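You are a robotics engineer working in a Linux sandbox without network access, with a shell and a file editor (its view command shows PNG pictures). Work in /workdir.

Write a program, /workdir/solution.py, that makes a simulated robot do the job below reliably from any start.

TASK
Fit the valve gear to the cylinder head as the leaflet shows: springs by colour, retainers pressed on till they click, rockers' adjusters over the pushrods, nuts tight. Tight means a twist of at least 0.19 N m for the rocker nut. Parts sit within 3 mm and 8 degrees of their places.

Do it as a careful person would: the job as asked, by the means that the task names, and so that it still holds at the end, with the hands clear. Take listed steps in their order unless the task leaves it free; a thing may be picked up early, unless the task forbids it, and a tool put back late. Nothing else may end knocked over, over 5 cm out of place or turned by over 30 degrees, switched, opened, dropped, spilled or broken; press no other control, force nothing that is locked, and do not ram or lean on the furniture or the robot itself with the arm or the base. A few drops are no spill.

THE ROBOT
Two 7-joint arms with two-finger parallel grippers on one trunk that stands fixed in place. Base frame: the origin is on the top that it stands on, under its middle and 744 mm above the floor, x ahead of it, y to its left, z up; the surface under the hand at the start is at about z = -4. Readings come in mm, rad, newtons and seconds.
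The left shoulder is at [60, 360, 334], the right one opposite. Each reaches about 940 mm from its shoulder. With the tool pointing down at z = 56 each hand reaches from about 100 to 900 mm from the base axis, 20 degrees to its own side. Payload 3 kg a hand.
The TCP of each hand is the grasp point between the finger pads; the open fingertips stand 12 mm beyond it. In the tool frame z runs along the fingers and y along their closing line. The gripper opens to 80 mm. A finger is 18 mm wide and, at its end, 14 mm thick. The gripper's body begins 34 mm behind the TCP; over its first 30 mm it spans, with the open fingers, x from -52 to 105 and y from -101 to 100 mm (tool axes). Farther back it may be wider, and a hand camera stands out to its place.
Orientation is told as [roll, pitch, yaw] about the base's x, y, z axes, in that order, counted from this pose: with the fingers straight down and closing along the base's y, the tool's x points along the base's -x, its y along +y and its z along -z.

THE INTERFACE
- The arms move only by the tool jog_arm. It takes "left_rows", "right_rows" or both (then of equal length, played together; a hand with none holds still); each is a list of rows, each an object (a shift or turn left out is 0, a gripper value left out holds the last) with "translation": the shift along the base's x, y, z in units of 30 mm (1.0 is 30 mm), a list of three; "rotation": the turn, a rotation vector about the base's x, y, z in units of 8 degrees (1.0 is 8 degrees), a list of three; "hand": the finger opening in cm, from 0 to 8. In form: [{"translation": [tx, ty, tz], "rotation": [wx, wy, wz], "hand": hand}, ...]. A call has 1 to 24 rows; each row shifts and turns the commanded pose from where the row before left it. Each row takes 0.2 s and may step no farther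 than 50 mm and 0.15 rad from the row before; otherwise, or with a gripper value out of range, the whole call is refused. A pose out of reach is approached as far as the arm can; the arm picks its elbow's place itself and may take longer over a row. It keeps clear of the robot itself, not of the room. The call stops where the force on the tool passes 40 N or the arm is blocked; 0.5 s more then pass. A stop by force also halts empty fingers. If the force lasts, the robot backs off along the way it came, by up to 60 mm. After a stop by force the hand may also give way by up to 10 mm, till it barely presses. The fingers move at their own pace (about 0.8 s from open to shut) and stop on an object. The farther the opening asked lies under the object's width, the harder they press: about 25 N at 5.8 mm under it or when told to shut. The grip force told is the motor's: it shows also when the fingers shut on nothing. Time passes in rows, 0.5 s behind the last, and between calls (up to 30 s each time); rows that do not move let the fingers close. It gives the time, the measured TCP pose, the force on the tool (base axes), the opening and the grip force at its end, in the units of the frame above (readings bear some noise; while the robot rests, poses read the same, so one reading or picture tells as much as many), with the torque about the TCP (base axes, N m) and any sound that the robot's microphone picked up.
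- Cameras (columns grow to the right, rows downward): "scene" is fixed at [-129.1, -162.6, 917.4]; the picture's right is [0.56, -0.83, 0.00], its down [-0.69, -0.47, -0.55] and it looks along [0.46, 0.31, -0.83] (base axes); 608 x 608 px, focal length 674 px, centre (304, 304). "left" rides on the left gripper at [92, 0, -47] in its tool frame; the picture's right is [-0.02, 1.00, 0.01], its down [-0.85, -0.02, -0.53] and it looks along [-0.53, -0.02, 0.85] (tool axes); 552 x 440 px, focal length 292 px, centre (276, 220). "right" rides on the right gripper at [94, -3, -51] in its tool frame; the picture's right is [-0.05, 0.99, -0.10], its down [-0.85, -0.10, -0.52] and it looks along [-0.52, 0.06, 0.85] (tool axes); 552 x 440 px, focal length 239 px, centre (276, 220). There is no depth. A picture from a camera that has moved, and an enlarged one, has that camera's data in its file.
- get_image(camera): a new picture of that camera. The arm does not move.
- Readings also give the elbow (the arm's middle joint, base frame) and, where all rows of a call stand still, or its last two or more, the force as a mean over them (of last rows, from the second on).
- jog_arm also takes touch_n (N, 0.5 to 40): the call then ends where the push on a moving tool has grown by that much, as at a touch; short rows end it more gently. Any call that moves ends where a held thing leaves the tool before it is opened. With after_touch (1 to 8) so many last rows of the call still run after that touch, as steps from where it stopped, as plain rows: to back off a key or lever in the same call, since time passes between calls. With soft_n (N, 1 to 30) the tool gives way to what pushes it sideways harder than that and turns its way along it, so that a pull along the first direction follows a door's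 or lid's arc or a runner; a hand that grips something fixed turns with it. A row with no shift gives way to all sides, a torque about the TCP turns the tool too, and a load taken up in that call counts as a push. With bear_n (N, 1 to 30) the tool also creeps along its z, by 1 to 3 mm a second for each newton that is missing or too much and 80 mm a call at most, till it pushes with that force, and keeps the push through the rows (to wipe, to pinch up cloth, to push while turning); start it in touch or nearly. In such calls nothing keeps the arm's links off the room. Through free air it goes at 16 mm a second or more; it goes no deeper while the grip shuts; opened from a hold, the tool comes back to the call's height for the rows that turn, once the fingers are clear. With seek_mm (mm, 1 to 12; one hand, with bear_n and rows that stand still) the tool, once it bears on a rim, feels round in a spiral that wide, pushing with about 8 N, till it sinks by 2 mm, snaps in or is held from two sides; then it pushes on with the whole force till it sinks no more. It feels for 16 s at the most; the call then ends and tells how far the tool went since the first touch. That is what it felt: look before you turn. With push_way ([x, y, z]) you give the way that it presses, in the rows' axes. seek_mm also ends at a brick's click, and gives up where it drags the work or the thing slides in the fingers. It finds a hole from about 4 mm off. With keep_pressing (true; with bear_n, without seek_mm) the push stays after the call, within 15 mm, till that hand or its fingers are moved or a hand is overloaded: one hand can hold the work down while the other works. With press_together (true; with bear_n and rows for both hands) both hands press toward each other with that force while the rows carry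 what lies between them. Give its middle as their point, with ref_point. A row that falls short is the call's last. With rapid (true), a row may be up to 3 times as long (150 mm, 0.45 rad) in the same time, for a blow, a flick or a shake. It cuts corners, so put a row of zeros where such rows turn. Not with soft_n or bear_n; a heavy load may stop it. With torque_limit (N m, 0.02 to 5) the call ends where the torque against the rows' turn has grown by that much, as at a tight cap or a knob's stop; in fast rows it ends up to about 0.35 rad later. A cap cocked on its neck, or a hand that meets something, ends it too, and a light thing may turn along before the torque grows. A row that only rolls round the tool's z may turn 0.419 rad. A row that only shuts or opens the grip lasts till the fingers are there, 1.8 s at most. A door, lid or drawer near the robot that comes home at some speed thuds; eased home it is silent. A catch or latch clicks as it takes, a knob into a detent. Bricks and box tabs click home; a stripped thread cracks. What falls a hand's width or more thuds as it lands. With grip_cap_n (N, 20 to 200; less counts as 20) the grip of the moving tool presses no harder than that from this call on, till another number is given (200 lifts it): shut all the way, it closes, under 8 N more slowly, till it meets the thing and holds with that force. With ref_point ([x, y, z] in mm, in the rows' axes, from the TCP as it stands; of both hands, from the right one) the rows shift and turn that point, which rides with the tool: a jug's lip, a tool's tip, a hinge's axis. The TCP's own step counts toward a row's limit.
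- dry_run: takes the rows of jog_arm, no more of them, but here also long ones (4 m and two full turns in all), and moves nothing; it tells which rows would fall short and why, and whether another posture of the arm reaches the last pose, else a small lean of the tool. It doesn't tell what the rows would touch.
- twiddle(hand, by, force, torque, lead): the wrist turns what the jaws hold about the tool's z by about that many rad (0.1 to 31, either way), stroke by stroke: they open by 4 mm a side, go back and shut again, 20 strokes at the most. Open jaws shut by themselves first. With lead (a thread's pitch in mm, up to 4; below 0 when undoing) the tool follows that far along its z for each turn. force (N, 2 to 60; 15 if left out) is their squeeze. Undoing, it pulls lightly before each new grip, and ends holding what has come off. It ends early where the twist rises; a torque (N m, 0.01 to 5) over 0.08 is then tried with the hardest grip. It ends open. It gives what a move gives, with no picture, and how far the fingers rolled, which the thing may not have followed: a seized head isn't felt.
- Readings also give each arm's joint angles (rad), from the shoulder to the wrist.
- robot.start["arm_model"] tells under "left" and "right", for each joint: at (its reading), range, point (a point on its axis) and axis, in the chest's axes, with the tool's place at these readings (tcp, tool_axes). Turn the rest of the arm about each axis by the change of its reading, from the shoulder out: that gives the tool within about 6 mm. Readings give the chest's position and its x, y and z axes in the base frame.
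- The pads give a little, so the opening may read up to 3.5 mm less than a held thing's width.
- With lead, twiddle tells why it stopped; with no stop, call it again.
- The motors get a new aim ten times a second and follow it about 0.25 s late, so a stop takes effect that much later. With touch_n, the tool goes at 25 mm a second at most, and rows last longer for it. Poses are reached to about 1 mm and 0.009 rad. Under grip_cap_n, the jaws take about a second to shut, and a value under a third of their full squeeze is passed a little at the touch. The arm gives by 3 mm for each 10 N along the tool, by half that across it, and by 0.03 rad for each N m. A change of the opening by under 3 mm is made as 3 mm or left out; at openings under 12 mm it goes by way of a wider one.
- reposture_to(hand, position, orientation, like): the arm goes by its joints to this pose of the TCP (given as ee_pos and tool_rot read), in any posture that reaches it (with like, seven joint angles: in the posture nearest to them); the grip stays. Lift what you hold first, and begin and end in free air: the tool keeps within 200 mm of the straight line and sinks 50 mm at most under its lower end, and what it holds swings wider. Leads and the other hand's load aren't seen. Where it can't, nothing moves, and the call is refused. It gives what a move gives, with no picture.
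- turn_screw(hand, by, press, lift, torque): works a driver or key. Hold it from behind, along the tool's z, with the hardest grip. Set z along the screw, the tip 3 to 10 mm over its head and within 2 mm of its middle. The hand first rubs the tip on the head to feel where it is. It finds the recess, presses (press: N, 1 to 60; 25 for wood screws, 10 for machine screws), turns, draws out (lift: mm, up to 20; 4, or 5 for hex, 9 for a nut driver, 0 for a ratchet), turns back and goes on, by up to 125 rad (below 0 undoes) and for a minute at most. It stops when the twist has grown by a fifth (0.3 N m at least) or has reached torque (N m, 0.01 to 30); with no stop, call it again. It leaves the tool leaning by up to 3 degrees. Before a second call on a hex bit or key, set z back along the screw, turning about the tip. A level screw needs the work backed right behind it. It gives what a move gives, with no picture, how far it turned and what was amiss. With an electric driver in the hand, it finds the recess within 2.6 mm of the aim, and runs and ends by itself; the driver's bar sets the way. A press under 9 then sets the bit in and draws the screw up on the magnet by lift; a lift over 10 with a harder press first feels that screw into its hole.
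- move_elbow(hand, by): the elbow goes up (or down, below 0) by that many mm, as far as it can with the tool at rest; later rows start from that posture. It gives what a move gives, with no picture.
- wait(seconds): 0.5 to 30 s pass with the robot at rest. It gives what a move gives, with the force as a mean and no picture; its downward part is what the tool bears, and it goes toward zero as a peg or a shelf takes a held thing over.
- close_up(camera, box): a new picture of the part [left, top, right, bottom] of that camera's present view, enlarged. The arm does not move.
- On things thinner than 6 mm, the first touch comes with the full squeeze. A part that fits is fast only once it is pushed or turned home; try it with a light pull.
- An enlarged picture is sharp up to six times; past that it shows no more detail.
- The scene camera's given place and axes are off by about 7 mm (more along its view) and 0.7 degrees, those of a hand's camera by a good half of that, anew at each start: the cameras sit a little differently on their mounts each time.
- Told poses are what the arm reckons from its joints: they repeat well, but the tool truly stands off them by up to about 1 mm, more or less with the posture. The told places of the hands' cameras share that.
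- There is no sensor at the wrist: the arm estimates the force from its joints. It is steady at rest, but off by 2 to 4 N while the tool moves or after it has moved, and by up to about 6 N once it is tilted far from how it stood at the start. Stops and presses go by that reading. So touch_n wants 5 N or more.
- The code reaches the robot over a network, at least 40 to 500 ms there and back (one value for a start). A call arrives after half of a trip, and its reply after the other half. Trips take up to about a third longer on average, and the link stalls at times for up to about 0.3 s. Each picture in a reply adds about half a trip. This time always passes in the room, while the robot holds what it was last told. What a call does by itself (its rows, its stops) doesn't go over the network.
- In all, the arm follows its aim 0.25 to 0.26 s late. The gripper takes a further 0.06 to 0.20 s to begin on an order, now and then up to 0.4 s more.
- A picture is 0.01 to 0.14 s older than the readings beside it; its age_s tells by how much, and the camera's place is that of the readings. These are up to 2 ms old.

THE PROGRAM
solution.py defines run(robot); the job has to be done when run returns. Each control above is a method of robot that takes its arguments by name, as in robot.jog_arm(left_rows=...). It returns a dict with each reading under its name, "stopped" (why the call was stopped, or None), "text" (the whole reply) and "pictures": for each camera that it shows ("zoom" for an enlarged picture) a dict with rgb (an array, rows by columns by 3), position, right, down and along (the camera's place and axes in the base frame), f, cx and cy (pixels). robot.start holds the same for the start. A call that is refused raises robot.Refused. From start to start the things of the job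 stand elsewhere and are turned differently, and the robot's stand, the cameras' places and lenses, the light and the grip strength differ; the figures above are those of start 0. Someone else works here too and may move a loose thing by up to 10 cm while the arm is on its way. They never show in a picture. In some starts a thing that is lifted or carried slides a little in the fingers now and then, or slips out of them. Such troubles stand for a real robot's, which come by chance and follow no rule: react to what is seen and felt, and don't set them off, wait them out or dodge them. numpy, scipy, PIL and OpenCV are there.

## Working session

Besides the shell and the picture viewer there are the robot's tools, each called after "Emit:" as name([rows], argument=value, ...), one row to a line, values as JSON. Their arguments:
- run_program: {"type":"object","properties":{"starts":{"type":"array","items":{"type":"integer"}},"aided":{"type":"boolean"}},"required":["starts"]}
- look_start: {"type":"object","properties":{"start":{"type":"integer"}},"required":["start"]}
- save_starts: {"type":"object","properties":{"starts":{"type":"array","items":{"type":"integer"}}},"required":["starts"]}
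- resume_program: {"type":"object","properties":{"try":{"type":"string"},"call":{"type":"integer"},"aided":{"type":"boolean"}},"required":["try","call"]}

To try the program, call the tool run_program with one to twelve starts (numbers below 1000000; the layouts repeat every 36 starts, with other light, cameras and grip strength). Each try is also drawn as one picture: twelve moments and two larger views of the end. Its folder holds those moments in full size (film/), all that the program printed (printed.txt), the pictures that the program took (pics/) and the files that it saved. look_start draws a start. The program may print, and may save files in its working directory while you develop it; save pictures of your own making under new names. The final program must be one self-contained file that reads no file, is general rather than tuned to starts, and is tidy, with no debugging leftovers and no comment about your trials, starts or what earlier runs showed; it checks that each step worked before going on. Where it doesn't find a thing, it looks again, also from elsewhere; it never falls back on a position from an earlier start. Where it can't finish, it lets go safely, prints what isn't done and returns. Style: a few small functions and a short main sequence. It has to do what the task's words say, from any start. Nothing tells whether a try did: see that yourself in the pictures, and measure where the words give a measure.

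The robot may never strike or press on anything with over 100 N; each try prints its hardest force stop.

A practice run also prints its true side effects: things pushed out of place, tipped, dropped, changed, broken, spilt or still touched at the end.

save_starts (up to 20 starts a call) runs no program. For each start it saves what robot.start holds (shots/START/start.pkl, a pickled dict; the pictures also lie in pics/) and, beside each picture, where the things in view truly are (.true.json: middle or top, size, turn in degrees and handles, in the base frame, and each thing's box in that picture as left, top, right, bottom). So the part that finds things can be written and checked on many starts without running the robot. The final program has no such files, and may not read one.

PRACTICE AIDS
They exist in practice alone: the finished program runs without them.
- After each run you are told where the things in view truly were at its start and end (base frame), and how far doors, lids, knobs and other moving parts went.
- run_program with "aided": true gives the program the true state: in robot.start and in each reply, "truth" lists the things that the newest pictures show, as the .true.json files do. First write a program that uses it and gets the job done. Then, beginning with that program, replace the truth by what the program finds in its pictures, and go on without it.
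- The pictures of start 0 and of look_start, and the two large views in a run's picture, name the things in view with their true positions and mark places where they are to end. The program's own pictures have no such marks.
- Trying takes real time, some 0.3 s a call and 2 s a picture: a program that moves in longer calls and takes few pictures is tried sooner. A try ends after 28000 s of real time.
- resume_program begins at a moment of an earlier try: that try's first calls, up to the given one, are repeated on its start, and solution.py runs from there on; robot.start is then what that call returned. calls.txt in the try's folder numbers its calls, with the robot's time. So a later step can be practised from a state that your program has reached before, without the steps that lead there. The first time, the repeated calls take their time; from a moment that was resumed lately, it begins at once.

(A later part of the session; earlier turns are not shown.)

```bash
cd /workdir; cat src/g_plan.py
```

```text
# ---------------------------------------------------------------- planning

PITCHES = (-0.3, -0.15, 0, 0.15, 0.3, 0.45, 0.6, 0.7, 0.8, 0.86, 0.91, 0.95)
REGRIP = 10


class Grip:
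    """A hand's pose at a part, and the part in the hand's frame as the shut fingers will hold it."""

    def __init__(self, bench, part, hand, cost):
        def breadth(pose, reach, depth=12):
            x, y, z = apply(pose, points[abs(points[:, 1]) < 13 * bench.scale]).T
            return 2 * abs(y[(abs(x) < reach) & (z > -depth)]).max(initial=0)

        points = bench.shapes[part.kind].points
        self.part, self.hand, self.cost = part, hand, cost + 1.5 * np.arccos(min(hand[2, 2], 1))
        self.held = Part(part.kind, inv(hand) @ frame(part.place) @ squared(part, hand[:3, 1]))
        if part.kind not in ("rocker", "nut") and self.held.pose[2, 2] < 0:
            self.held.pose = self.held.pose @ turned(y=np.pi)
        self.width, self.span = breadth(inv(hand) @ part.pose, 13.5), breadth(self.held.pose, 9)
        self.firm = self.span > 0.965 * breadth(self.held.pose, np.inf, np.inf)


def cheapest(options, surcharge):
    """The best of the (cost, ...) options, or an endless cost alone. The surcharge is reckoned only where it matters."""
    heap = [(cost, n, False, option) for n, (cost, *option) in enumerate(options)]
    heapq.heapify(heap)
    while heap and heap[0][0] < np.inf:
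        cost, n, complete, option = heapq.heappop(heap)
        if complete:
            return cost, *option
        heapq.heappush(heap, (cost + surcharge(*option), n, True, option))
    return np.inf,


def chosen(plan):
    log('ranked', round(plan[0], 1))  # dev
    if plan[0] == np.inf:
        raise Trouble("no free way was found")
    return plan[1:]


def level_hand(closing):
    """The most upright hand that closes along this line."""
    pose, x = np.eye(4), unit(np.cross(closing, UP))
    pose[:3, :3] = np.c_[x, closing, np.cross(x, closing)]
    return pose


def squared(part, closing):
    """The part's attitude once pads that close along this line have turned it to face them."""
    pose = frame(-part.place) @ part.pose
    if part.kind != "rocker":
        pose = pose @ turned(z=np.arctan2(-closing @ pose[:3, 0], closing @ pose[:3, 1]))
    face = max((sign * axis for axis in pose[:3, :3].T for sign in (1, -1)), key=closing.dot)
    return frame(turn=np.cross(face, closing) / np.sinc(np.arccos(min(face @ closing, 1)) / np.pi)) @ pose


def off_floor(hand, floor):
    return shifted(z=max(floor + 1.7 - apply(hand, box(-9, 9, -28, 28, -12, 0))[:, 2].min(), 0)) @ hand


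def closing_lines(part):
    """The lines along which the fingers can close across a part, with their costs. A skew one turns the part."""
    axis = part.pose[:3, 1 if part.kind == "rocker" else 2]
    if abs(axis[2]) > 0.98:
        from_foot = np.arctan2(part.place[1] - np.copysign(354, part.place[1]), part.place[0] - 60)
        return [(turned(z=from_foot + angle)[:3, 1], 0) for angle in np.arange(24) * np.pi / 12]
    return [(apply(turned(z=angle + skew), unit(np.cross(axis, UP))), 25 * abs(skew)) for angle in (0, np.pi) for skew in (0, 0.35, -0.35)]


def side_grips(bench, part):
    """Grips across the part's axis: deep ones, shallow ones and ones that spare the mat's edge."""
    floor, top = bench.points(part)[:, 2].min(), apply(part.pose, bench.shapes[part.kind].solids[0])[:, 2].max()
    for closing, cost in closing_lines(part):
        level, axis = level_hand(closing), squared(part, closing)[:3, 2]
        x, _, z = axis @ level[:3, :3]
        for pitch in {*PITCHES, np.clip(np.arctan(x / (z + 1e-9)), PITCHES[0], PITCHES[-1]).round(2)}:
            hand = level @ turned(y=pitch)
            pad = axis @ hand[:3, :3] * (1, 0, 1) * (HOLD[part.kind] * bench.scale + 6)
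            if part.kind not in ("rocker", "nut") and pad[2] < 0:
                pad = -pad
            hand = off_floor(frame(part.place) @ hand @ frame(pad + 6 * UP), floor)
            yield Grip(bench, part, hand, cost)
            yield Grip(bench, part, off_floor(hand, top - 6.7), cost + 6 + 6 * abs(pitch))
            if part.lean > 0.2 and floor + 5 < bench.board < top - 6.7:
                yield Grip(bench, part, off_floor(hand, bench.board - 0.5), cost + 6)
                yield from (Grip(bench, part, frame(aside * level[:3, 0]) @ hand, cost + 4) for aside in (-4.5, 4.5))


def shoulder_grips(bench, part):
    """Grips along a rocker, on the strips of its boss that the arms leave free."""
    own = apply(part.pose, bench.shapes["rocker"].points)
    face = apply(part.pose, bench.scale * np.mgrid[-9.75:10:0.5, 0:1, -8.5:9].reshape(3, -1).T)
    for sign, pitch, aside in itertools.product((1, -1), PITCHES, np.arange(-17.5, 18, 0.7)):
        hand = frame(part.place) @ level_hand(sign * part.pose[:3, 1]) @ turned(y=pitch) @ shifted(x=aside)
        x, y, z = apply(inv(hand), own).T
        depth = z[(abs(x) < 9.2) & (abs(y) > 13 * bench.scale)].max(initial=-6)
        hand = off_floor(hand @ shifted(z=10.8 + depth), own[:, 2].min())
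        x, _, z = apply(inv(hand), face).T
        overlap = np.mean((abs(x) < 9) & (z > -11.3))
        if overlap > 0.06:
            yield Grip(bench, part, hand, 0.8 / overlap)


def grips(bench, part):
    across = [grip for grip in side_grips(bench, part) if grip.firm]
    return across + list(shoulder_grips(bench, part)) if part.kind == "rocker" else across


def is_ready(held):
    """Whether a part lies in the hand the way it can be fitted."""
    return held.lean < 0.2 and (held.kind != "rocker" or abs(held.pose[1, 0]) > 0.9)


def resting_pitch(held):
    """The pitch of the hand that brings the held part nearest to upright."""
    return np.clip(np.arctan2(-held.pose[0, 2], held.pose[2, 2]), *((-0.7, 1.28) if held.kind == "pushrod" else (-0.4, 0.95)))


def release(bench, held, pitch):
    """The cost of letting a part go at this pitch, and the hand's pose from the spot. A quarter turn left costs two grips."""
    part = Part(held.kind, turned(y=pitch) @ held.pose)
    hand = shifted(-part.place[0], 0, -apply(part.pose, bench.shapes[held.kind].corners)[:, 2].min()) @ turned(y=pitch)
    fall, on_end = distance(hand, off_floor(hand, -1)), abs(part.pose[2, 1]) * (held.kind == "rocker")
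    turns = np.ceil((part.lean - RIGHTING[held.kind]) / (np.pi / 2))
    return 5 * part.lean + 2 * REGRIP * turns + 30 * on_end + 0.5 * fall ** 2, off_floor(hand, -1)


def route(bench, arm, goal, rise=30):
    """The poses by which a hand comes to a goal: in the lane, high above the goal and just above it."""
    hover = arm.pushed_out(shifted(z=bench.lane - goal[2, 3]) @ goal, 305)
    lane = arm.pushed_out(frame((min(hover[0, 3], 380), hover[1, 3], bench.lane), yaw_of(goal) * UP))
    return [arm.drawn_in(lane), hover, shifted(z=min(rise, bench.lane - goal[2, 3])) @ goal]


def gripper_boxes(gap):
    """The low and high corners of boxes round the gripper's half at +y: finger, body, plug, camera and wrist."""
    g = gap / 2
    return np.array([[(-9, g, -12), (9, g + 14, 35)], [(-10, g + 4, 6), (10, g + 20, 35)],
                     [(-11, g + 4, 15), (11, g + 26, 35)], [(-21, -101, 34), (21, 101, 110)],
                     [(21, -17, 43), (52, 17, 110)], [(-108, -22, 33), (-21, 22, 110)],
                     [(-55, -39, 110), (55, 39, 290)], [(-39, -55, 110), (39, 55, 290)]])


def hand_distances(hand, gap, points):
    local = apply(inv(hand), points)
    local[:, 1] = abs(local[:, 1])
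    local = local[(abs(local - (-30, 0, 130)) < (115, 130, 175)).all(1)]
    return np.min([norm(local - np.clip(local, low, high), axis=1) for low, high in gripper_boxes(gap)], axis=0)


def clearance(bench, hand, gap, points):
    """How far the hand stays from the points, and all of it but the fingers from the table."""
    lowest = apply(hand, np.vstack([box(*corners.T.ravel()) for corners in gripper_boxes(gap)[3:]]))[:, 2].min()
    return min(hand_distances(hand, gap, points).min(initial=30), lowest - bench.floor_under(hand))


def best_posture(bench, arm, goal, obstacles):
    """The cost of the arm's way from the lane to the goal, and the posture in which it best sets out."""
    path, swings = route(bench, arm, goal) + [goal], np.array([0, 0.7, -0.7, 1.4, -1.4])
    steps, misses = [arm.postures(path[0], swings)], []
    for pose in paced(path, 40):
        postures, miss = arm.chain.reach(steps[-1], pose)
        steps, misses = steps + [postures], misses + [miss]
    postures, other = np.vstack(steps), next(other for other in bench.arms if other is not arm)
    balls = arm.chain.balls(postures)
    spare = np.min([300 * np.minimum(postures - arm.chain.low, arm.chain.high - postures).min(1),
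                    norm(balls[:, :3, None] - balls[:, None, 7:], axis=3).min((1, 2)) - 127,
                    norm(balls[:, 3:, None] - other.chain.balls(other.at_rest)[0], axis=3).min((1, 2)) - 148,
                    obstacles.query(balls[:, 3:9], distance_upper_bound=120)[0].min(1) - 58,
                    balls[..., 2].min(1) - bench.board - 60], 0).reshape(-1, len(swings)).min(0)
    costs = np.where((spare > 3) & (np.max(misses, 0) < 1), 25 / abs(spare) + 1.5 * abs(swings), np.inf)
    return costs.min(), steps[0][costs.argmin()]


def crowding(bench, arm, goal, gap, obstacles):
    """A cost that grows as the arm, on its way to the goal, comes near other things or the ends of its joints."""
    room = clearance(bench, goal, gap, obstacles.data)
    if room > 1:
        lane, hover, near = route(bench, arm, goal)
        passed = [blend(near, hover, share) for share in (0.2, 0.45, 0.7)] + [blend(hover, lane, n / 3) for n in range(4)]
        room = min(room, *(clearance(bench, pose, gap, obstacles.data) for pose in passed))
    if room <= 1:
        return np.inf
    return 15 / room + np.sqrt((hand_distances(goal, gap, bench.cloths) < 3).sum()) + best_posture(bench, arm, goal, obstacles)[0]


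def free_stroke(bench, arm, hand):
    """How far the hand can turn clockwise from this pose."""
    def is_free(angle):
        return hand_distances(hand @ turned(z=-angle), 36, bench.leaflet).min(initial=30) > 8

    return max(itertools.takewhile(is_free, np.arange(0, arm.wrist(hand) + 2.4, 0.2)), default=0)


def fitting_hands(bench, arm, seat, held):
    """The (cost, arm, pose) options for a hand that has the held part in its seat."""
    for angle in [0] if seat.step == "rocker" else np.arange(24) * np.pi / 12:
        hand = bench.seated(seat).pose @ turned(z=angle) @ inv(held.pose)
        if seat.step == "nut":
            cost = 12 / (free_stroke(bench, arm, hand) + 0.01)
        else:
            cost = 1 + hand[:3, 0] @ bench.head[:3, :3] @ seat.place / 100 + hand[:3, 0] @ bench.head[:3, 1] * seat.place[1] / 60
        yield max(cost, 0) + arm.strain(hand), arm, hand


def plan_drop(bench, options, gap):
    """The best of the (cost, arm, pose) options for a hand that brings a part."""
    obstacles = bench.obstacles()
    return cheapest(options, lambda arm, hand: crowding(bench, arm, hand, gap + 8, obstacles))


def rate_seat(bench, seat):
    """Notes how hard it is for each arm to fit the part, for each way round that it can hold a rocker."""
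    for arm, angle in itertools.product(bench.arms, (np.pi / 2, -np.pi / 2) if seat.step == "rocker" else [0]):
        held = Part(seat.kind, frame(-(HOLD[seat.kind] * bench.scale + 12) * UP, -angle * UP))
        options = fitting_hands(bench, arm, seat, held) if arm.radius(bench.seated(seat).pose) > 308 else []
        seat.costs[arm, angle] = plan_drop(bench, options, np.ptp(bench.shapes[seat.kind].corners[:, 0]))[0]


def fitting_cost(arm, seat, held):
    angle = -np.copysign(np.pi / 2, held.pose[1, 0]) * (seat.step == "rocker")
    return seat.costs.get((arm, angle), np.inf) + 25 * held.lean if is_ready(held) else np.inf


def handover_cost(seat):
    return REGRIP + min(seat.costs.values(), default=0)


def pick_options(bench, seat, parts):
    for part in parts:
        for grip in grips(bench, part):
            pitches = resting_pitch(grip.held), np.arcsin(-grip.hand[2, 0])
            indirect = handover_cost(seat) + min(release(bench, grip.held, pitch)[0] for pitch in pitches)
            for arm in bench.arms:
                cost = grip.cost + arm.strain(grip.hand) + (arm is not bench.active) + 10 * max(SURE - part.merit, 0)
                cost += min(fitting_cost(arm, seat, grip.held), indirect)
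                yield from ((cost + 9 / margin, arm, grip.hand, grip.width + margin, grip) for margin in (6, 12))


def plan_pick(bench, seat, parts):
    """The cost, the arm, its pose, the opening and the grip with which to take one of the parts for this seat."""
    obstacles = {part: bench.obstacles(part) for part in parts if part.kind == seat.kind}
    return cheapest(pick_options(bench, seat, obstacles),
                    lambda arm, hand, gap, grip: crowding(bench, arm, hand, gap, obstacles[grip.part]))


def hemmed_in(bench, seats):
    """The loose parts that will be much harder to take once these seats are filled, each with a seat of its kind."""
    later = copy.copy(bench)
    later.record(bench.fitted + seats)
    for part in bench.loose:
        seat = Seat(part.kind, 0)
        if seat.step != seats[0].step and distance(part.pose, bench.head) < 240:
            cost = plan_pick(later, seat, [part])[0]
            if cost > REGRIP + 8 and cost > plan_pick(bench, seat, [part])[0] + 8:
                yield seat, part


def free_spots(bench, seat):
    """Roomy places on the mat, with their costs."""
    spots = bench.bare[cKDTree(bench.bare).query_ball_point(bench.bare, 25, return_length=True) > 53]
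    spots = spots[np.unique((spots / 25).round(), axis=0, return_index=True)[1]]
    room = cKDTree(np.vstack([bench.obstacles().data, bench.cloths])[:, :2]).query(spots[:, :2])[0]
    room -= norm(bench.shapes[seat.kind].corners[:, :2], axis=1).max()
    return [(120 / free + 3 * sum(norm(spot - used) < 50 for used in seat.rests), spot) for free, spot in zip(room, spots) if free > 5]


def onward_cost(bench, seat, spot, yaw):
    """How hard it is to bring a part that stands at this spot to its seat."""
    def strain(arm, angle):
        return arm.strain(frame(spot + 20 * UP, (yaw + angle if angle else arm.easy_yaw(spot)) * UP))

    return min((cost + 3 * strain(*way) + 2 * (way[0] is not bench.active) for way, cost in seat.costs.items()), default=0)


def resting_hands(bench, arm, seat):
    """The (cost, arm, pose) options for a hand that stands the held part on the mat."""
    yaw = np.arctan2(-arm.held.pose[0, 1], arm.held.pose[1, 1])
    stands = [(cost + onward_cost(bench, seat, spot, yaw + angle) + arm.strain(frame(spot, angle * UP)), frame(spot, angle * UP))
              for cost, spot in free_spots(bench, seat) for angle in np.arange(12) * np.pi / 6]
    for pitch in {*PITCHES, resting_pitch(arm.held)}:
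        risk, hand = release(bench, arm.held, pitch)
        for cost, stand in heapq.nsmallest(250, stands, key=lambda option: option[0]):
            yield cost + risk + arm.strain(stand @ hand), arm, stand @ hand
```

```bash
cd /workdir; cat src/f_bench.py src/b_parts.py
```

```text
# ---------------------------------------------------------------- the bench

LIKELY, SURE = 0.4, 0.62
# The nearest that the wall behind the bench can be, in the axes of the mat.
WALL = [(700 - 0.05 * abs(y), y, z) for y in range(-780, 790, 30) for z in range(0, 500, 30)]
# The room that the arms leave round their feet and round the camera's post between them.
FEET = np.vstack([lathe(60, y, (np.interp(z, (72, 100), (100, 80)), z), sides=60) for y in (-354, 354) for z in range(0, 280, 9)]
                 + [lathe(0, 0, (60, z)) for z in range(0, 150, 14)]
                 + [lathe(-0.16 * z, -0.2 * z, (43, 130 + z), sides=12) for z in range(0, 600, 25)])


class Seat:
    """A part's place on the head."""

    def __init__(self, kind, station):
        self.kind, self.step, self.station = kind, kind.split()[-1], station
        y, z, self.entry, self.slack = STEPS[self.step]
        self.place = np.array([STATIONS[station], y, z])
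        self.yaw, self.snug, self.costs, self.rests = None, False, {}, []

    def __str__(self):
        return f"{self.kind} {self.station + 1}"


class Bench:
    """What is known of the head, the loose parts and the things that stand round them."""

    def __init__(self, robot):
        self.arms = [Arm(robot, "left"), Arm(robot, "right")]
        self.active, self.scale, self.head = None, 1.0, np.eye(4)
        self.body, self.shapes = Shape(head_solids(), 4), {}
        self.fitted, self.loose, self.mistaken, self.colours = [], [], [], []
        self.counted, self.shifts = 0, itertools.cycle((0, 50, -40))
        self.leaflet = self.cloths = self.rack = self.mat = self.bare = self.wall = np.zeros((0, 3))

    @property
    def board(self):
        return self.head[2, 3] - DECK * self.scale

    @property
    def lane(self):
        """The height at which a hand and its load pass over everything."""
        return self.head[2, 3] + 122 * self.scale + 28

    @property
    def lacks_part(self):
        return len(self.loose + self.fitted) < self.counted

    def use(self, arm):
        for other in self.arms:
            if other is not arm:
                other.park()
        self.active = arm
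        arm.relax()

    def corrected(self, arm, view):
        return view.but(pose=view.pose @ arm.mount, rgb=view.rgb * arm.gain, screens=view.screens + [(self.body, self.head)])

    def look(self, arm):
        return self.corrected(arm, arm.picture())

    def sweep(self, arm, shift):
        """Pictures from straight above the arm's half of the bench. The wrist keeps off a wall that may run askew."""
        self.use(arm)
        arm.open(0)
        views = []
        for n, y in enumerate(np.add((530, 380, 230, 80), shift)):
            for x in (335, min(455, 500 - 0.27 * y))[::(-1) ** n]:
                arm.travel(frame((x, arm.sign * y, 260 + shift / 2), (0, 0.55, 0)))
                views.append(arm.picture())
        return views

    def circle(self, arm, place):
        """Pictures of one place from all round."""
        self.use(arm)
        arm.open(80)
        above = arm.pushed_out(frame((*place[:2], 195)), 330)
        poses, views = [above @ turned(z=arm.easy_yaw(place) + arm.sign * wrist) for wrist in (2.25, 0.75, -0.75, -2.25)], []
        arm.travel(arm.drawn_in(poses[0]))
        arm.relax(0.5)
        for pose in poses:
            arm.travel(pose)
            views.append(arm.picture())
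        return views

    def find_head(self, views):
        """The head's likeliest pose, with its size, and the view that shows it."""
        bare = Shape(head_solids(), 4)
        found = [(*fit(bare, guess, [view], [5, 5, 0, 0, 0, 0.05], [6, 4, 3, 2]), view)
                 for view in views for guess in head_guesses(view)]
        pose, support, view = max(found, key=lambda f: f[1], default=(None, 0, None))
        log('find_head', support)  # dev
        if support < 0.5:
            raise Trouble("the cylinder head was not found")
        return pose, view

    def calibrate(self, arm, views, guess, eye):
        """Finds how the arm's camera sits and what it takes for grey. Gives the head's pose, with its size."""
        close = self.circle(arm, guess[:3, 3])
        pads = Shape([box(-9, 9, a * s, b * s, -9.8, 5.5) for s in (-1, 1) for a, b in ((40, 49), (49, 54))], 1)
        tries = []
        for start in (shifted(z=z) for z in (-7, 0, 7)):
            moved = [view.but(pose=view.pose @ start, screens=[]) for view in close]
            rough = start @ calibrate(pads, [view.hand for view in close], moved, [3, 3, 4] + [0] * 8, np.geomspace(20, 3, 8))[1]
            moved = [view.but(pose=view.pose @ rough) for view in views + close]
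            for grow in (0.96, 1, 1.04):
                poses = [eye @ frame(scale=grow) @ inv(eye) @ guess] * len(moved)
                support, mount, pose = calibrate(self.body, poses, moved, [2, 2, 3] + [0.007] * 3 + [5, 5, 8, 0.02, 0.03],
                                                 [16, 16, 12, 12, 8, 6, 4, 3, 2, 2, 2])
                tries.append((support, rough @ mount, pose))
        support, arm.mount, pose = max(tries, key=lambda t: t[0])
        log('calibrate', arm.side, np.array([t[0] for t in tries]), arm.mount[:3, 3], pose[:3, 3], norm(pose[:3, 0]))  # dev
        if support < 0.48:
            raise Trouble("the cylinder head could not be measured")
        deck = apply(pose, [(x, y, 0.5) for x in range(-104, 105, 13) for y in range(-40, 53, 13)])
        moved = [view.but(pose=view.pose @ arm.mount, screens=view.screens + [(self.body, pose)]) for view in views + close]
        greys = [view.colours(view.pixels(deck))[view.shows(deck)] for view in moved]
        arm.gain = np.float32(138 / np.mean([np.median(grey, 0) for grey in greys if len(grey) > 20], 0))
        return pose

    def measure(self):
        """Finds the head, calibrates both cameras on it and takes stock of the bench."""
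        shift = next(self.shifts)
        views = {arm: self.sweep(arm, shift) for arm in self.arms}
        guess, view = self.find_head(sum(views.values(), []))
        poses = [self.calibrate(arm, views[arm], guess, view.pose) for arm in self.arms[::-1]]
        self.scale = np.mean([norm(pose[:3, 0]) for pose in poses])
        self.head = frame(poses[-1][:3, 3], yaw_of(poses[-1]) * UP)
        self.shapes = part_shapes(self.scale)
        self.record([])
        self.take_stock([self.corrected(arm, view) for arm in self.arms for view in views[arm]])

    def survey(self):
        """Looks over the whole bench again, from other places than the last time."""
        arms, shift = sorted(self.arms, key=lambda arm: arm is not self.active), next(self.shifts)
        views = [(arm, view) for arm in arms for view in self.sweep(arm, shift)]
        near = sorted((self.corrected(*pair) for pair in views), key=lambda view: distance(view.pose, self.head))[:4]
        if not self.track_head(*near):
            raise Trouble("the cylinder head was not found")
        self.take_stock([self.corrected(*pair) for pair in views])

    def take_stock(self, views):
        self.find_mat(views)
        table = self.board - BOARD
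        self.leaflet = bulk(views, "paper", table, 290)
        self.cloths = np.vstack([bulk(views, kind, table, 115) for kind in ("red cloth", "blue cloth")])
        self.loose = []
        self.find_parts(views)
        self.counted = len(self.loose + self.fitted)
        racked = [part for part in self.loose if part.kind == "pushrod" and part.place[2] > self.board + 36 * self.scale]
        self.rack = np.vstack([self.rack] + [drum(*rod.place[:2], 26, self.board, self.board + 21 * self.scale) for rod in racked])
        if not self.fitted:
            self.colours = [max(("red spring", "blue spring"), key=lambda kind: colour_share(kind, label, views))
                            for label in (self.on_head(box(x - 8.5, x + 8.5, -54, -49, 0.5, 0.6)) for x in STATIONS)]
        log('stock', self.colours, *[f'\n   {p.kind} {p.place} lean {p.lean:.2f} merit {p.merit:.2f}' for p in self.loose])  # dev

    def find_mat(self, views):
        """Notes points all over the mat, those of them that lie bare, and the wall that runs along it."""
        grid = np.array(list(itertools.product(range(100, 600, 6), range(-630, 630, 6), [self.board])))
        green = sum((likeness(view.colours(view.pixels(grid)), "mat") > 0.4) & view.shows(grid) for view in views)
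        if (green > 1).sum() < 1000:
            raise Trouble("the mat was not found")
        self.bare = grid[green > 1]
        middle, size, angle = cv2.minAreaRect(np.float32(self.bare[:, :2]))
        sides = [np.linspace(-length / 2, length / 2, int(length / 5) + 2) for length in size]
        self.mat = apply(frame((*middle, self.board), np.radians(angle) * UP), list(itertools.product(*sides, [0])))
        self.wall = apply(turned(z=np.radians((angle + 45) % 90 - 45)), WALL)

    def find_parts(self, views):
        """Adds the missing parts to the loose ones: first those that are sure, then the best of the doubtful ones."""
        doubtful = []
        for kind in ("red spring", "blue spring", "nut", "rocker", "retainer", "pushrod"):
            for part in self.candidates(kind, views):
                if part.merit > SURE:
                    self.admit(part)
                else:
                    doubtful.append(part)
        for part in sorted(doubtful, key=lambda part: -part.merit):
            self.admit(part)

    def candidates(self, kind, views):
        """Likely parts of one kind, for as long as any are missing."""
        guesses = [(*guess, view.pose[:3, 3]) for view in views if self.is_missing(kind)
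                   for guess in part_guesses(view, kind, self.shapes[kind], self.board)]
        tried = []
        for cover, pose, eye in sorted(guesses, key=lambda guess: -guess[0]):
            if not self.is_missing(kind) or len(tried) > 120:
                break
            if self.is_vacant(pose) and sum(distance(pose, other) < 12 for other in tried) < 3:
                tried.append(pose)
                lower = frame((pose[:3, 3] - eye) * BOARD / (eye[2] - pose[2, 3])) @ pose
                part = max((fit_part(kind, self.shapes, start, views) for start in (pose, lower)), key=lambda p: p.merit)
                if part.merit > (0.2 if cover > 0.5 else 0.27):
                    part = settle(part, self.shapes, part.views)
                if part.merit > LIKELY and self.is_resting(part):
                    yield part

    def admit(self, part):
        if self.is_missing(part.kind) and self.is_vacant(part.pose):
            self.ground(part)
            self.loose.append(part)
            log('found', part.kind, part.place, round(part.merit, 2))  # dev

    def is_missing(self, kind):
        return sum(known.kind == kind for known in self.fitted + self.loose) < (2 if "spring" in kind else 4)

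    def is_vacant(self, pose):
        place = pose[:3, 3]
        taken = [norm(self.points(part) - place, axis=1).min() < 11 for part in self.loose + self.mistaken]
        in_head = (abs(apply(inv(self.head), place)[:2] / self.scale - (0, 3)) < (126, 65)).all()
        return in_work_area(place) and not (any(taken) or in_head or (norm(self.leaflet[:, :2] - place[:2], axis=1) < 8).any())

    def is_resting(self, part):
        return -BOARD - 10 < apply(part.pose, self.shapes[part.kind].corners)[:, 2].min() - self.board < 10

    def ground(self, part):
        """Slides a part along the line of sight till it neither floats nor sinks into the mat or the table."""
        from_mat = norm(self.mat[:, :2] - part.place[:2], axis=1)
        reach = np.ptp(self.points(part)[:, :2], axis=0).max() / 2 + 8
        high = self.board - BOARD * (from_mat.min() > reach) + 7 * (part.kind == "pushrod")
        low = self.board - BOARD * (norm(self.mat[from_mat < reach + from_mat.min()].mean(0)[:2] - part.place[:2]) > 2)
        bottom, ray = self.points(part)[:, 2].min(), part.views[0].pose[:3, 3] - part.place
        part.pose = frame((np.clip(bottom, low - 1, high + 1) - bottom) * ray / ray[2]) @ part.pose

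    def points(self, part):
        return apply(part.pose, np.vstack([self.shapes[part.kind].points[::4], self.shapes[part.kind].corners]))

    def obstacles(self, target=None):
        """A tree of points on all that an arm must keep clear of, when it goes for the target."""
        clouds = [FEET, self.leaflet, self.rack, self.wall, apply(self.head, self.body.points)]
        clouds += [self.points(part) for part in self.loose if part is not target]
        if target and self.points(target)[:, 2].min() < self.board - 5:
            clouds.append(self.mat[norm(self.mat - target.place, axis=1) < 180] - 1.5 * UP)
        points = np.vstack(clouds)
        return cKDTree(points[np.unique((points / 3).round(), axis=0, return_index=True)[1]])

    def floor_under(self, hand):
        return self.board - BOARD * (hand[2, 3] < self.board + 11)

    def on_head(self, points):
        return apply(self.head, self.scale * np.asarray(points))

    def seated(self, seat):
        return Part(seat.kind, self.head @ frame(self.scale * seat.place))

    def is_home(self, seat, pose):
        miss = pose[:3, 3] - self.seated(seat).place
        return norm(miss[:2]) < 2.8 and miss[2] < seat.slack * self.scale and Part(seat.kind, pose).lean < 0.2

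    def record(self, fitted):
        self.fitted = fitted
        solids = head_solids() + [solid + seat.place for seat in fitted for solid in SOLIDS[seat.kind]]
        self.body = Shape([self.scale * solid for solid in solids], 3)

    def track_head(self, *views):
        """Updates the head's pose, also if it has been moved. Tells whether the views show it."""
        def fitted(guess):
            return fit(self.body, guess, views, [2, 2, 1, 0, 0, 0.01], [8, 6, 4, 3, 2, 2])

        views = [view.but(screens=[screen for screen in view.screens if screen[0] is not self.body]) for view in views]
        pose, support = fitted(self.head)
        if support < 0.52:
            guesses = [frame(guess[:3, 3], yaw_of(guess) * UP) for view in views for guess in head_guesses(view, self.head[2, 3])]
            guesses += [shifted(x, y) @ self.head for x in (-7, 0, 7) for y in (-7, 0, 7)]
            pose, support = fitted(max(map(fitted, guesses), key=lambda f: f[1])[0])
        log('head', pose[:3, 3], round(yaw_of(pose), 4), round(support, 2))  # dev
        if support > 0.35:
            self.head = pose
        return support > 0.35


# ---------------------------------------------------------------- the parts, in nominal mm
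# The head's origin is the middle of its deck: x along the studs, y toward the pushrods.
# A part's origin is its middle, z up as it is fitted; a rocker's adjuster lies at +y.

STATIONS = (-78, -26, 26, 78)
SPAN = 32
LABEL_Y = -51.6
DECK = 46
BOARD = 11.5
TIGHT = 0.2


def head_solids():
    solids = [box(-115.5, 115.5, -57.7, 57.7, -DECK, 0), box(-122.8, 122.8, -52, 64.8, -5.8, -3.3)]
    for x in STATIONS:
        solids += [box(x - 13.5, x + 13.5, -11.8, 11.8, 0, 40), drum(x, 0, 4, 40, 69),
                   box(x - 13.5, x - 10.6, -11.8, 11.8, 40, 43.2), box(x + 10.6, x + 13.5, -11.8, 11.8, 40, 43.2),
                   drum(x, -SPAN, 3.5, 5, 45), lathe(x, -SPAN, (7.6, 0), (7.6, 8.4), (5.8, 11.3)),
                   drum(x, SPAN, 6.5, -0.1, 0.02), box(x - 10.8, x + 10.8, -56.1, -47.2, -0.1, 0.1)]
    return solids


def rocker_solids():
    solids = [box(-10, 10, -12, 12, -9, 9), drum(0, 0, 4.5, -9.02, 9.02),
              lathe(0, -SPAN, (5.4, -2.6), (6.9, -0.6), (6.9, 4.3), (5.4, 6.3)),
              lathe(0, SPAN, (5.1, -2.3), (6.1, -0.8), (6.1, 5.6), (5.1, 7.1)),
              drum(0, SPAN, 5.9, 7.1, 11.1, sides=6), drum(0, SPAN, 2.9, 11.1, 14.3, sides=10)]
    return solids + [np.vstack([box(-5.7, 5.7, 11.9 * s, 12 * s, -4, 7.5), box(-4.3, 4.3, 29 * s, 29.1 * s, -0.7, 5.6)])
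                     for s in (-1, 1)]


SPRING = [drum(0, 0, 11.75, -16.9, 16.9), drum(0, 0, 8.2, -16.92, 16.92)]
SOLIDS = {
    "red spring": SPRING,
    "blue spring": SPRING,
    "retainer": [lathe(0, 0, (11.72, -4.5), (12.25, -4), (12.25, 4), (11.72, 4.5)), drum(0, 0, 5.07, -4.52, 4.52)],
    "pushrod": [lathe(0, 0, (5, -33), (6, -32), (6, 32), (5, 33))],
    "rocker": rocker_solids(),
    "nut": [drum(0, 0, 12.5, -3, 9), drum(0, 0, 8, -9, -3), drum(0, 0, 5, -9.02, 9.02)],
}
# A standing pushrod's sides mirror what is round them, so it is known by its top.
ROD_TOP = lathe(0, 0, (6, 24), (6, 32), (5, 33))
# Per step: the seat's y and z on the head, how far above it the part comes free, and how far it may rest when let go.
STEPS = {"spring": (-SPAN, 17, 46, 2.5), "retainer": (-SPAN, 38.5, 12, 4), "pushrod": (SPAN, 11, 22, 2.5),
         "rocker": (0, 49, 30, 2), "nut": (0, 67, 12, 9.6)}
# How far above an upright part's middle the fingertips hold it.
HOLD = {"red spring": 6, "blue spring": 6, "retainer": -2.5, "pushrod": 18, "rocker": -3, "nut": -0.5}
# The lean from which a part that is let go still comes to stand.
RIGHTING = {"red spring": 0.42, "blue spring": 0.42, "retainer": 0.8, "pushrod": 0.06, "rocker": 0.65, "nut": 0.45}
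# Mean and spread of log red/green, log green/blue and log brightness, against the grey of the deck.
TINTS = {
    "red spring": ((0.72, 0.06, -0.4), (0.2, 0.14, 0.6)),
    "blue spring": ((-0.38, -0.5, -0.4), (0.14, 0.15, 0.6)),
    "retainer": ((-0.04, -0.1, -0.5), (0.05, 0.08, 0.5)),
    "pushrod": ((0.02, 0.06, -0.1), (0.05, 0.08, 0.4)),
    "rocker": ((0.01, 0.04, -0.22), (0.05, 0.08, 0.52)),
    "nut": ((0.17, 0.72, -0.1), (0.1, 0.22, 0.6)),
    "glare": ((-0.03, 0.08, 0.36), (0.05, 0.2, 0.17)),
    "unchanged": ((0, 0, 0), (0.04, 0.07, 0.15)),
    "paper": ((0.0, 0.02, 0.3), (0.06, 0.09, 0.3)),
    "red cloth": ((0.65, 0.12, -0.3), (0.16, 0.1, 0.7)),
    "blue cloth": ((-0.24, -0.33, -0.6), (0.09, 0.11, 0.7)),
    "mat": ((-0.19, 0.1, -0.25), (0.05, 0.07, 0.5)),
}


def part_shapes(scale):
    shapes = {kind: Shape([scale * solid for solid in solids], 1.5) for kind, solids in SOLIDS.items()}
    return shapes | {"rod top": Shape([scale * ROD_TOP], 1.0, floor=24.2 * scale)}
```

```bash
cd /workdir; cat dev/n.sh; cat dev/p.sh; ls runs | tail -20; grep -n "=====" runs/038_start52/log.txt | tail -6; tail -60 dev/g1.out | cut -c1-200
```

```text
for d in runs/$1*; do echo "### $d"; awk '/===== nut 1/,0' $d/log.txt | grep '^twist\|^NUT (\|^top\|=====' | sed -E 's/^twist (-?[0-9]\.[0-9]{0,2}|None).*/\1/; s/^NUT \([0-9.]*, ([-0-9]*).*/<\1>/; s/^top.*/|/; s/ call.*/:/' | tr '\n' ' ' | sed 's/=====/\n/g' | cut -c1-${2:-400}; echo; done
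for d in runs/$1_*; do echo "#### $d"; grep 'PRINT\|=====' $d/log.txt | sed 's/PRINT Trying again, as//; s/ call.*//' | cut -c1-70 | uniq -c | awk '{$1=$1};1' | awk '/=====/{h=$3" "$4" "$5;next}{if(h)printf "\n[%s] ",h;h="";printf "%s ",$0}END{print ""}' | grep . | cut -c1-${2:-600}; done
031_start50
032_start49
033_start53
034_start44
034_start48
034_start50
034_start69
035_start39
035_start46
035_start49
035_start69
036_start46
037_start37
037_start46
037_start50
037_start53
038_start46
038_start50
038_start52
038_start53
1015:===== pushrod 4 call 590 t 1065.4
1073:===== rocker 1 call 622 t 1111.5
1131:===== rocker 2 call 653 t 1169.3
1188:===== rocker 3 call 683 t 1212.5
1245:===== rocker 4 call 713 t 1259.1
1352:===== nut 1 call 774 t 1377.5
028_start44 L8 rests 3 swaps 7 t174
   red spring 4 l [350. 393.  29.] lean 0.00 tilt 0.15 q3 0.0 gap 37 gc 0.2 held [  1.9   0.  -18.3] 0.15 c 12.0 FIT inf t1.9
   nut 4 r [ 226. -369.    9.] lean 0.00 tilt 0.80 q3 0.0 gap 39 gc 12.0 held [ 10.9   0.  -16.6] 0.80 c 34.2 REST [ 418. -258.   21.] 0.00 c 10.3 t19.2
029_start45 L9 rests 5 swaps 12 t172
   rocker 4 r [ 241. -452.    6.] lean 1.56 tilt 0.60 q3 0.0 gap 39 gc 6.2 held [  3.5  -0.  -17.8] 2.16 c 54.1 REST [238. 114.  20.] 1.36 c 42.2 t12.0
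028_start46 L10 rests 9 swaps 15 t252
   rocker 4 r [150.  -4.   9.] lean 1.53 tilt 0.23 q3 0.0 gap 39 gc 6.6 held [ -1.4  -0.  -18.7] 1.38 c 53.9 REST [ 388. -210.   22.] 0.98 c 37.4 t11.7
   nut 4 r [ 228. -306.   10.] lean 1.56 tilt 0.70 q3 0.0 gap 43 gc 9.8 held [ 4.2  0.  -2.5] 2.26 c 59.2 REST [ 388. -210.   21.] 1.56 c 38.2 t19.8
028_start47 L11 rests 4 swaps 10 t228
   retainer 2 l [239. 378.  16.] lean 0.00 tilt 0.70 q3 0.0 gap 38 gc 1.0 held [  4.7   0.  -11.6] 0.70 c 19.6 REST [ 388. -108.   16.] 0.00 c 11.5 t13.0
   retainer 4 TROUBLE [4.39 3.84] [array([209., 272.,  15.,   0.])] t3.4
028_start48 L12 rests 2 swaps 4 t116
028_start49 L13 rests 9 swaps 14 t219
   retainer 1 l [163. 473.   9.] lean 0.00 tilt 0.70 q3 0.0 gap 37 gc 1.0 held [  4.9   0.  -11.8] 0.70 c 19.5 REST [364. -36.   9.] 0.00 c 12.3 t12.9
   retainer 3 l [188. 419.   9.] lean 0.00 tilt 0.80 q3 0.0 gap 37 gc 1.2 held [  5.6   0.  -11.4] 0.80 c 20.6 REST [364. -36.  10.] 0.10 c 12.0 t17.4
   pushrod 2 l [365. 380.  43.] lean 0.00 tilt 0.15 q3 0.0 gap 24 gc 0.2 held [  3.6   0.  -29.9] 0.15 c 17.6 REST [364. -36.  38.] 0.00 c 9.6 t15.8
   rocker 4 r [ 166. -269.    3.] lean 3.04 tilt 0.80 q3 0.0 gap 38 gc 6.7 held [  8.4   0.  -14.4] 2.34 c 61.1 REST [ 418. -132.   18.] 2.04 c 42.3 t11.3
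028_start50 L14 rests 7 swaps 12 t203
   retainer 1 l [342. 485.  14.] lean 0.00 tilt 0.15 q3 0.0 gap 36 gc 0.2 held [  0.7   0.  -10.5] 0.15 c 17.4 REST [388. -36.  15.] 0.00 c 12.0 t23.0
   retainer 2 l [250. 451.  15.] lean 0.00 tilt 0.60 q3 0.0 gap 36 gc 0.9 held [  4.2   0.  -12.1] 0.60 c 18.9 REST [388. -36.  15.] 0.00 c 11.9 t16.8
   retainer 4 r [206. 248.  10.] lean 0.79 tilt 0.00 q3 0.0 gap 37 gc 14.8 held [  2.5   0.  -13.5] 0.76 c 38.2 REST [388. -60.  16.] 0.16 c 10.6 t19.1
   nut 4 l [ 148. -236.   12.] lean 1.60 tilt 0.30 q3 0.0 gap 36 gc 0.4 held [-5.2  0.  -4.2] 1.90 c 52.2 REST [ 268. -132.   23.] 1.60 c 38.5 t9.8
028_start51 L15 rests 3 swaps 5 t157
   rocker 4 r [ 553. -358.    8.] lean 1.55 tilt 0.02 q3 0.0 gap 37 gc 4.9 held [ -0.7   0.  -18.2] 1.55 c 51.6 REST [ 490. -336.   23.] 1.15 c 38.8 t6.4
   nut 4 r [ 302. -415.   18.] lean 0.00 tilt 0.45 q3 0.0 gap 39 gc 0.7 held [  2.4   0.  -10.9] 0.45 c 19.9 REST [ 442. -336.   19.] 0.00 c 10.7 t17.0
028_start52 L16 rests 4 swaps 6 t140
029_start53 L17 rests 4 swaps 6 t95
029_start54 L18 rests 3 swaps 5 t118
029_start55 L19 rests 2 swaps 4 t87
   retainer 3 l [310. 365.  16.] lean 0.00 tilt 0.45 q3 0.0 gap 35 gc 0.7 held [  2.9  -0.  -12.1] 0.45 c 18.5 REST [442.  90.  15.] 0.00 c 10.1 t13.9
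029_start56 L20 rests 3 swaps 9 t112
   nut 3 r [ 287. -437.   17.] lean 0.00 tilt 0.45 q3 0.0 gap 36 gc 0.7 held [  2.4   0.  -11. ] 0.45 c 20.6 REST [238. 150.  18.] 0.00 c 11.2 t12.1
   nut 4 r [ 256. -390.   17.] lean 0.00 tilt 0.60 q3 0.0 gap 36 gc 0.9 held [  3.1  -0.  -10.6] 0.60 c 19.9 REST [220. 168.  18.] 0.00 c 12.9 t12.2
029_start57 L21 rests 1 swaps 2 t84
029_start58 L22 rests 0 swaps 7 t73
029_start59 L23 rests 4 swaps 5 t110
   nut 3 r [ 293. -375.   19.] lean 0.00 tilt 0.45 q3 0.0 gap 36 gc 0.7 held [  2.4   0.  -11. ] 0.45 c 20.3 REST [ 466. -432.   20.] 0.00 c 10.7 t16.1
   nut 4 r [ 255. -399.   19.] lean 0.00 tilt 0.60 q3 0.0 gap 37 gc 0.9 held [  3.1   0.  -10.6] 0.60 c 19.6 REST [ 466. -432.   20.] 0.00 c 11.3 t12.1
029_start60 L24 rests 1 swaps 5 t81
030_start61 L25 rests 10 swaps 22 t139
   retainer 1 l [293. 590.  14.] lean 0.00 tilt 0.15 q3 0.0 gap 38 gc 0.2 held [ -0.6   0.  -10.1] 0.15 c 19.3 REST [ 418. -126.   14.] 0.00 c 13.8 t12.7
030_start62 L26 rests 5 swaps 12 t118
   retainer 4 r [271. 308.  -3.] lean 0.00 tilt 0.15 q3 0.0 gap 37 gc 0.2 held [ -0.7  -0.  -10.4] 0.15 c 18.1 REST [238.  66.   8.] 0.00 c 10.2 t12.1
   rocker 4 r [ 523. -362.    5.] lean 1.46 tilt 0.63 q3 0.0 gap 38 gc 5.8 held [  0.   -0.  -17.4] 2.06 c 54.2 REST [214.  66.  16.] 1.26 c 41.1 t14.1
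027_start27 L27 rests 4 swaps 7 t125
030_start64 L28 rests 2 swaps 8 t92
030_start65 L29 rests 5 swaps 5 t124
   rocker 4 r [ 210. -293.    2.] lean 0.03 tilt 0.80 q3 0.0 gap 38 gc 20.8 held [ 10.6  -0.  -16.4] 0.78 c 46.4 REST [214. 120.  14.] 0.00 c 12.4 t3.8
030_start66 L30 rests 3 swaps 7 t122
   nut 2 r [ 239. -528.   17.] lean 0.00 tilt 0.45 q3 0.0 gap 35 gc 0.7 held [  2.4  -0.  -11. ] 0.45 c 20.6 REST [ 442. -432.   18.] 0.00 c 13.0 t14.5
   nut 3 r [ 269. -414.   17.] lean 0.00 tilt 0.45 q3 0.0 gap 35 gc 0.7 held [  2.4  -0.  -11. ] 0.45 c 19.7 REST [ 442. -432.   18.] 0.00 c 11.5 t13.3
   nut 4 r [ 229. -359.   18.] lean 0.00 tilt 0.70 q3 0.0 gap 35 gc 1.0 held [  3.6   0.  -10.2] 0.70 c 20.4 REST [ 442. -432.   18.] 0.00 c 11.3 t13.6
030_start67 L31 rests 4 swaps 5 t124
   rocker 4 l [ 225. -282.    8.] lean 1.57 tilt 0.30 q3 0.7 gap 36 gc 5.3 held [ -1.4  -0.  -17.1] 1.87 c 56.5 REST [238.  66.  23.] 1.07 c 38.7 t13.2
030_start68 L32 rests 6 swaps 12 t110
   retainer 3 l [204. 388.  13.] lean 0.00 tilt 0.80 q3 0.0 gap 35 gc 1.2 held [  5.9   0.  -11.7] 0.80 c 20.6 REST [442. -60.  15.] 0.10 c 10.4 t13.2
   retainer 4 TROUBLE [4.32 3.95] [] t0.0
030_start69 L33 rests 3 swaps 8 t78
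030_start70 L34 rests 1 swaps 5 t73
030_start71 L35 rests 2 swaps 4 t81
```

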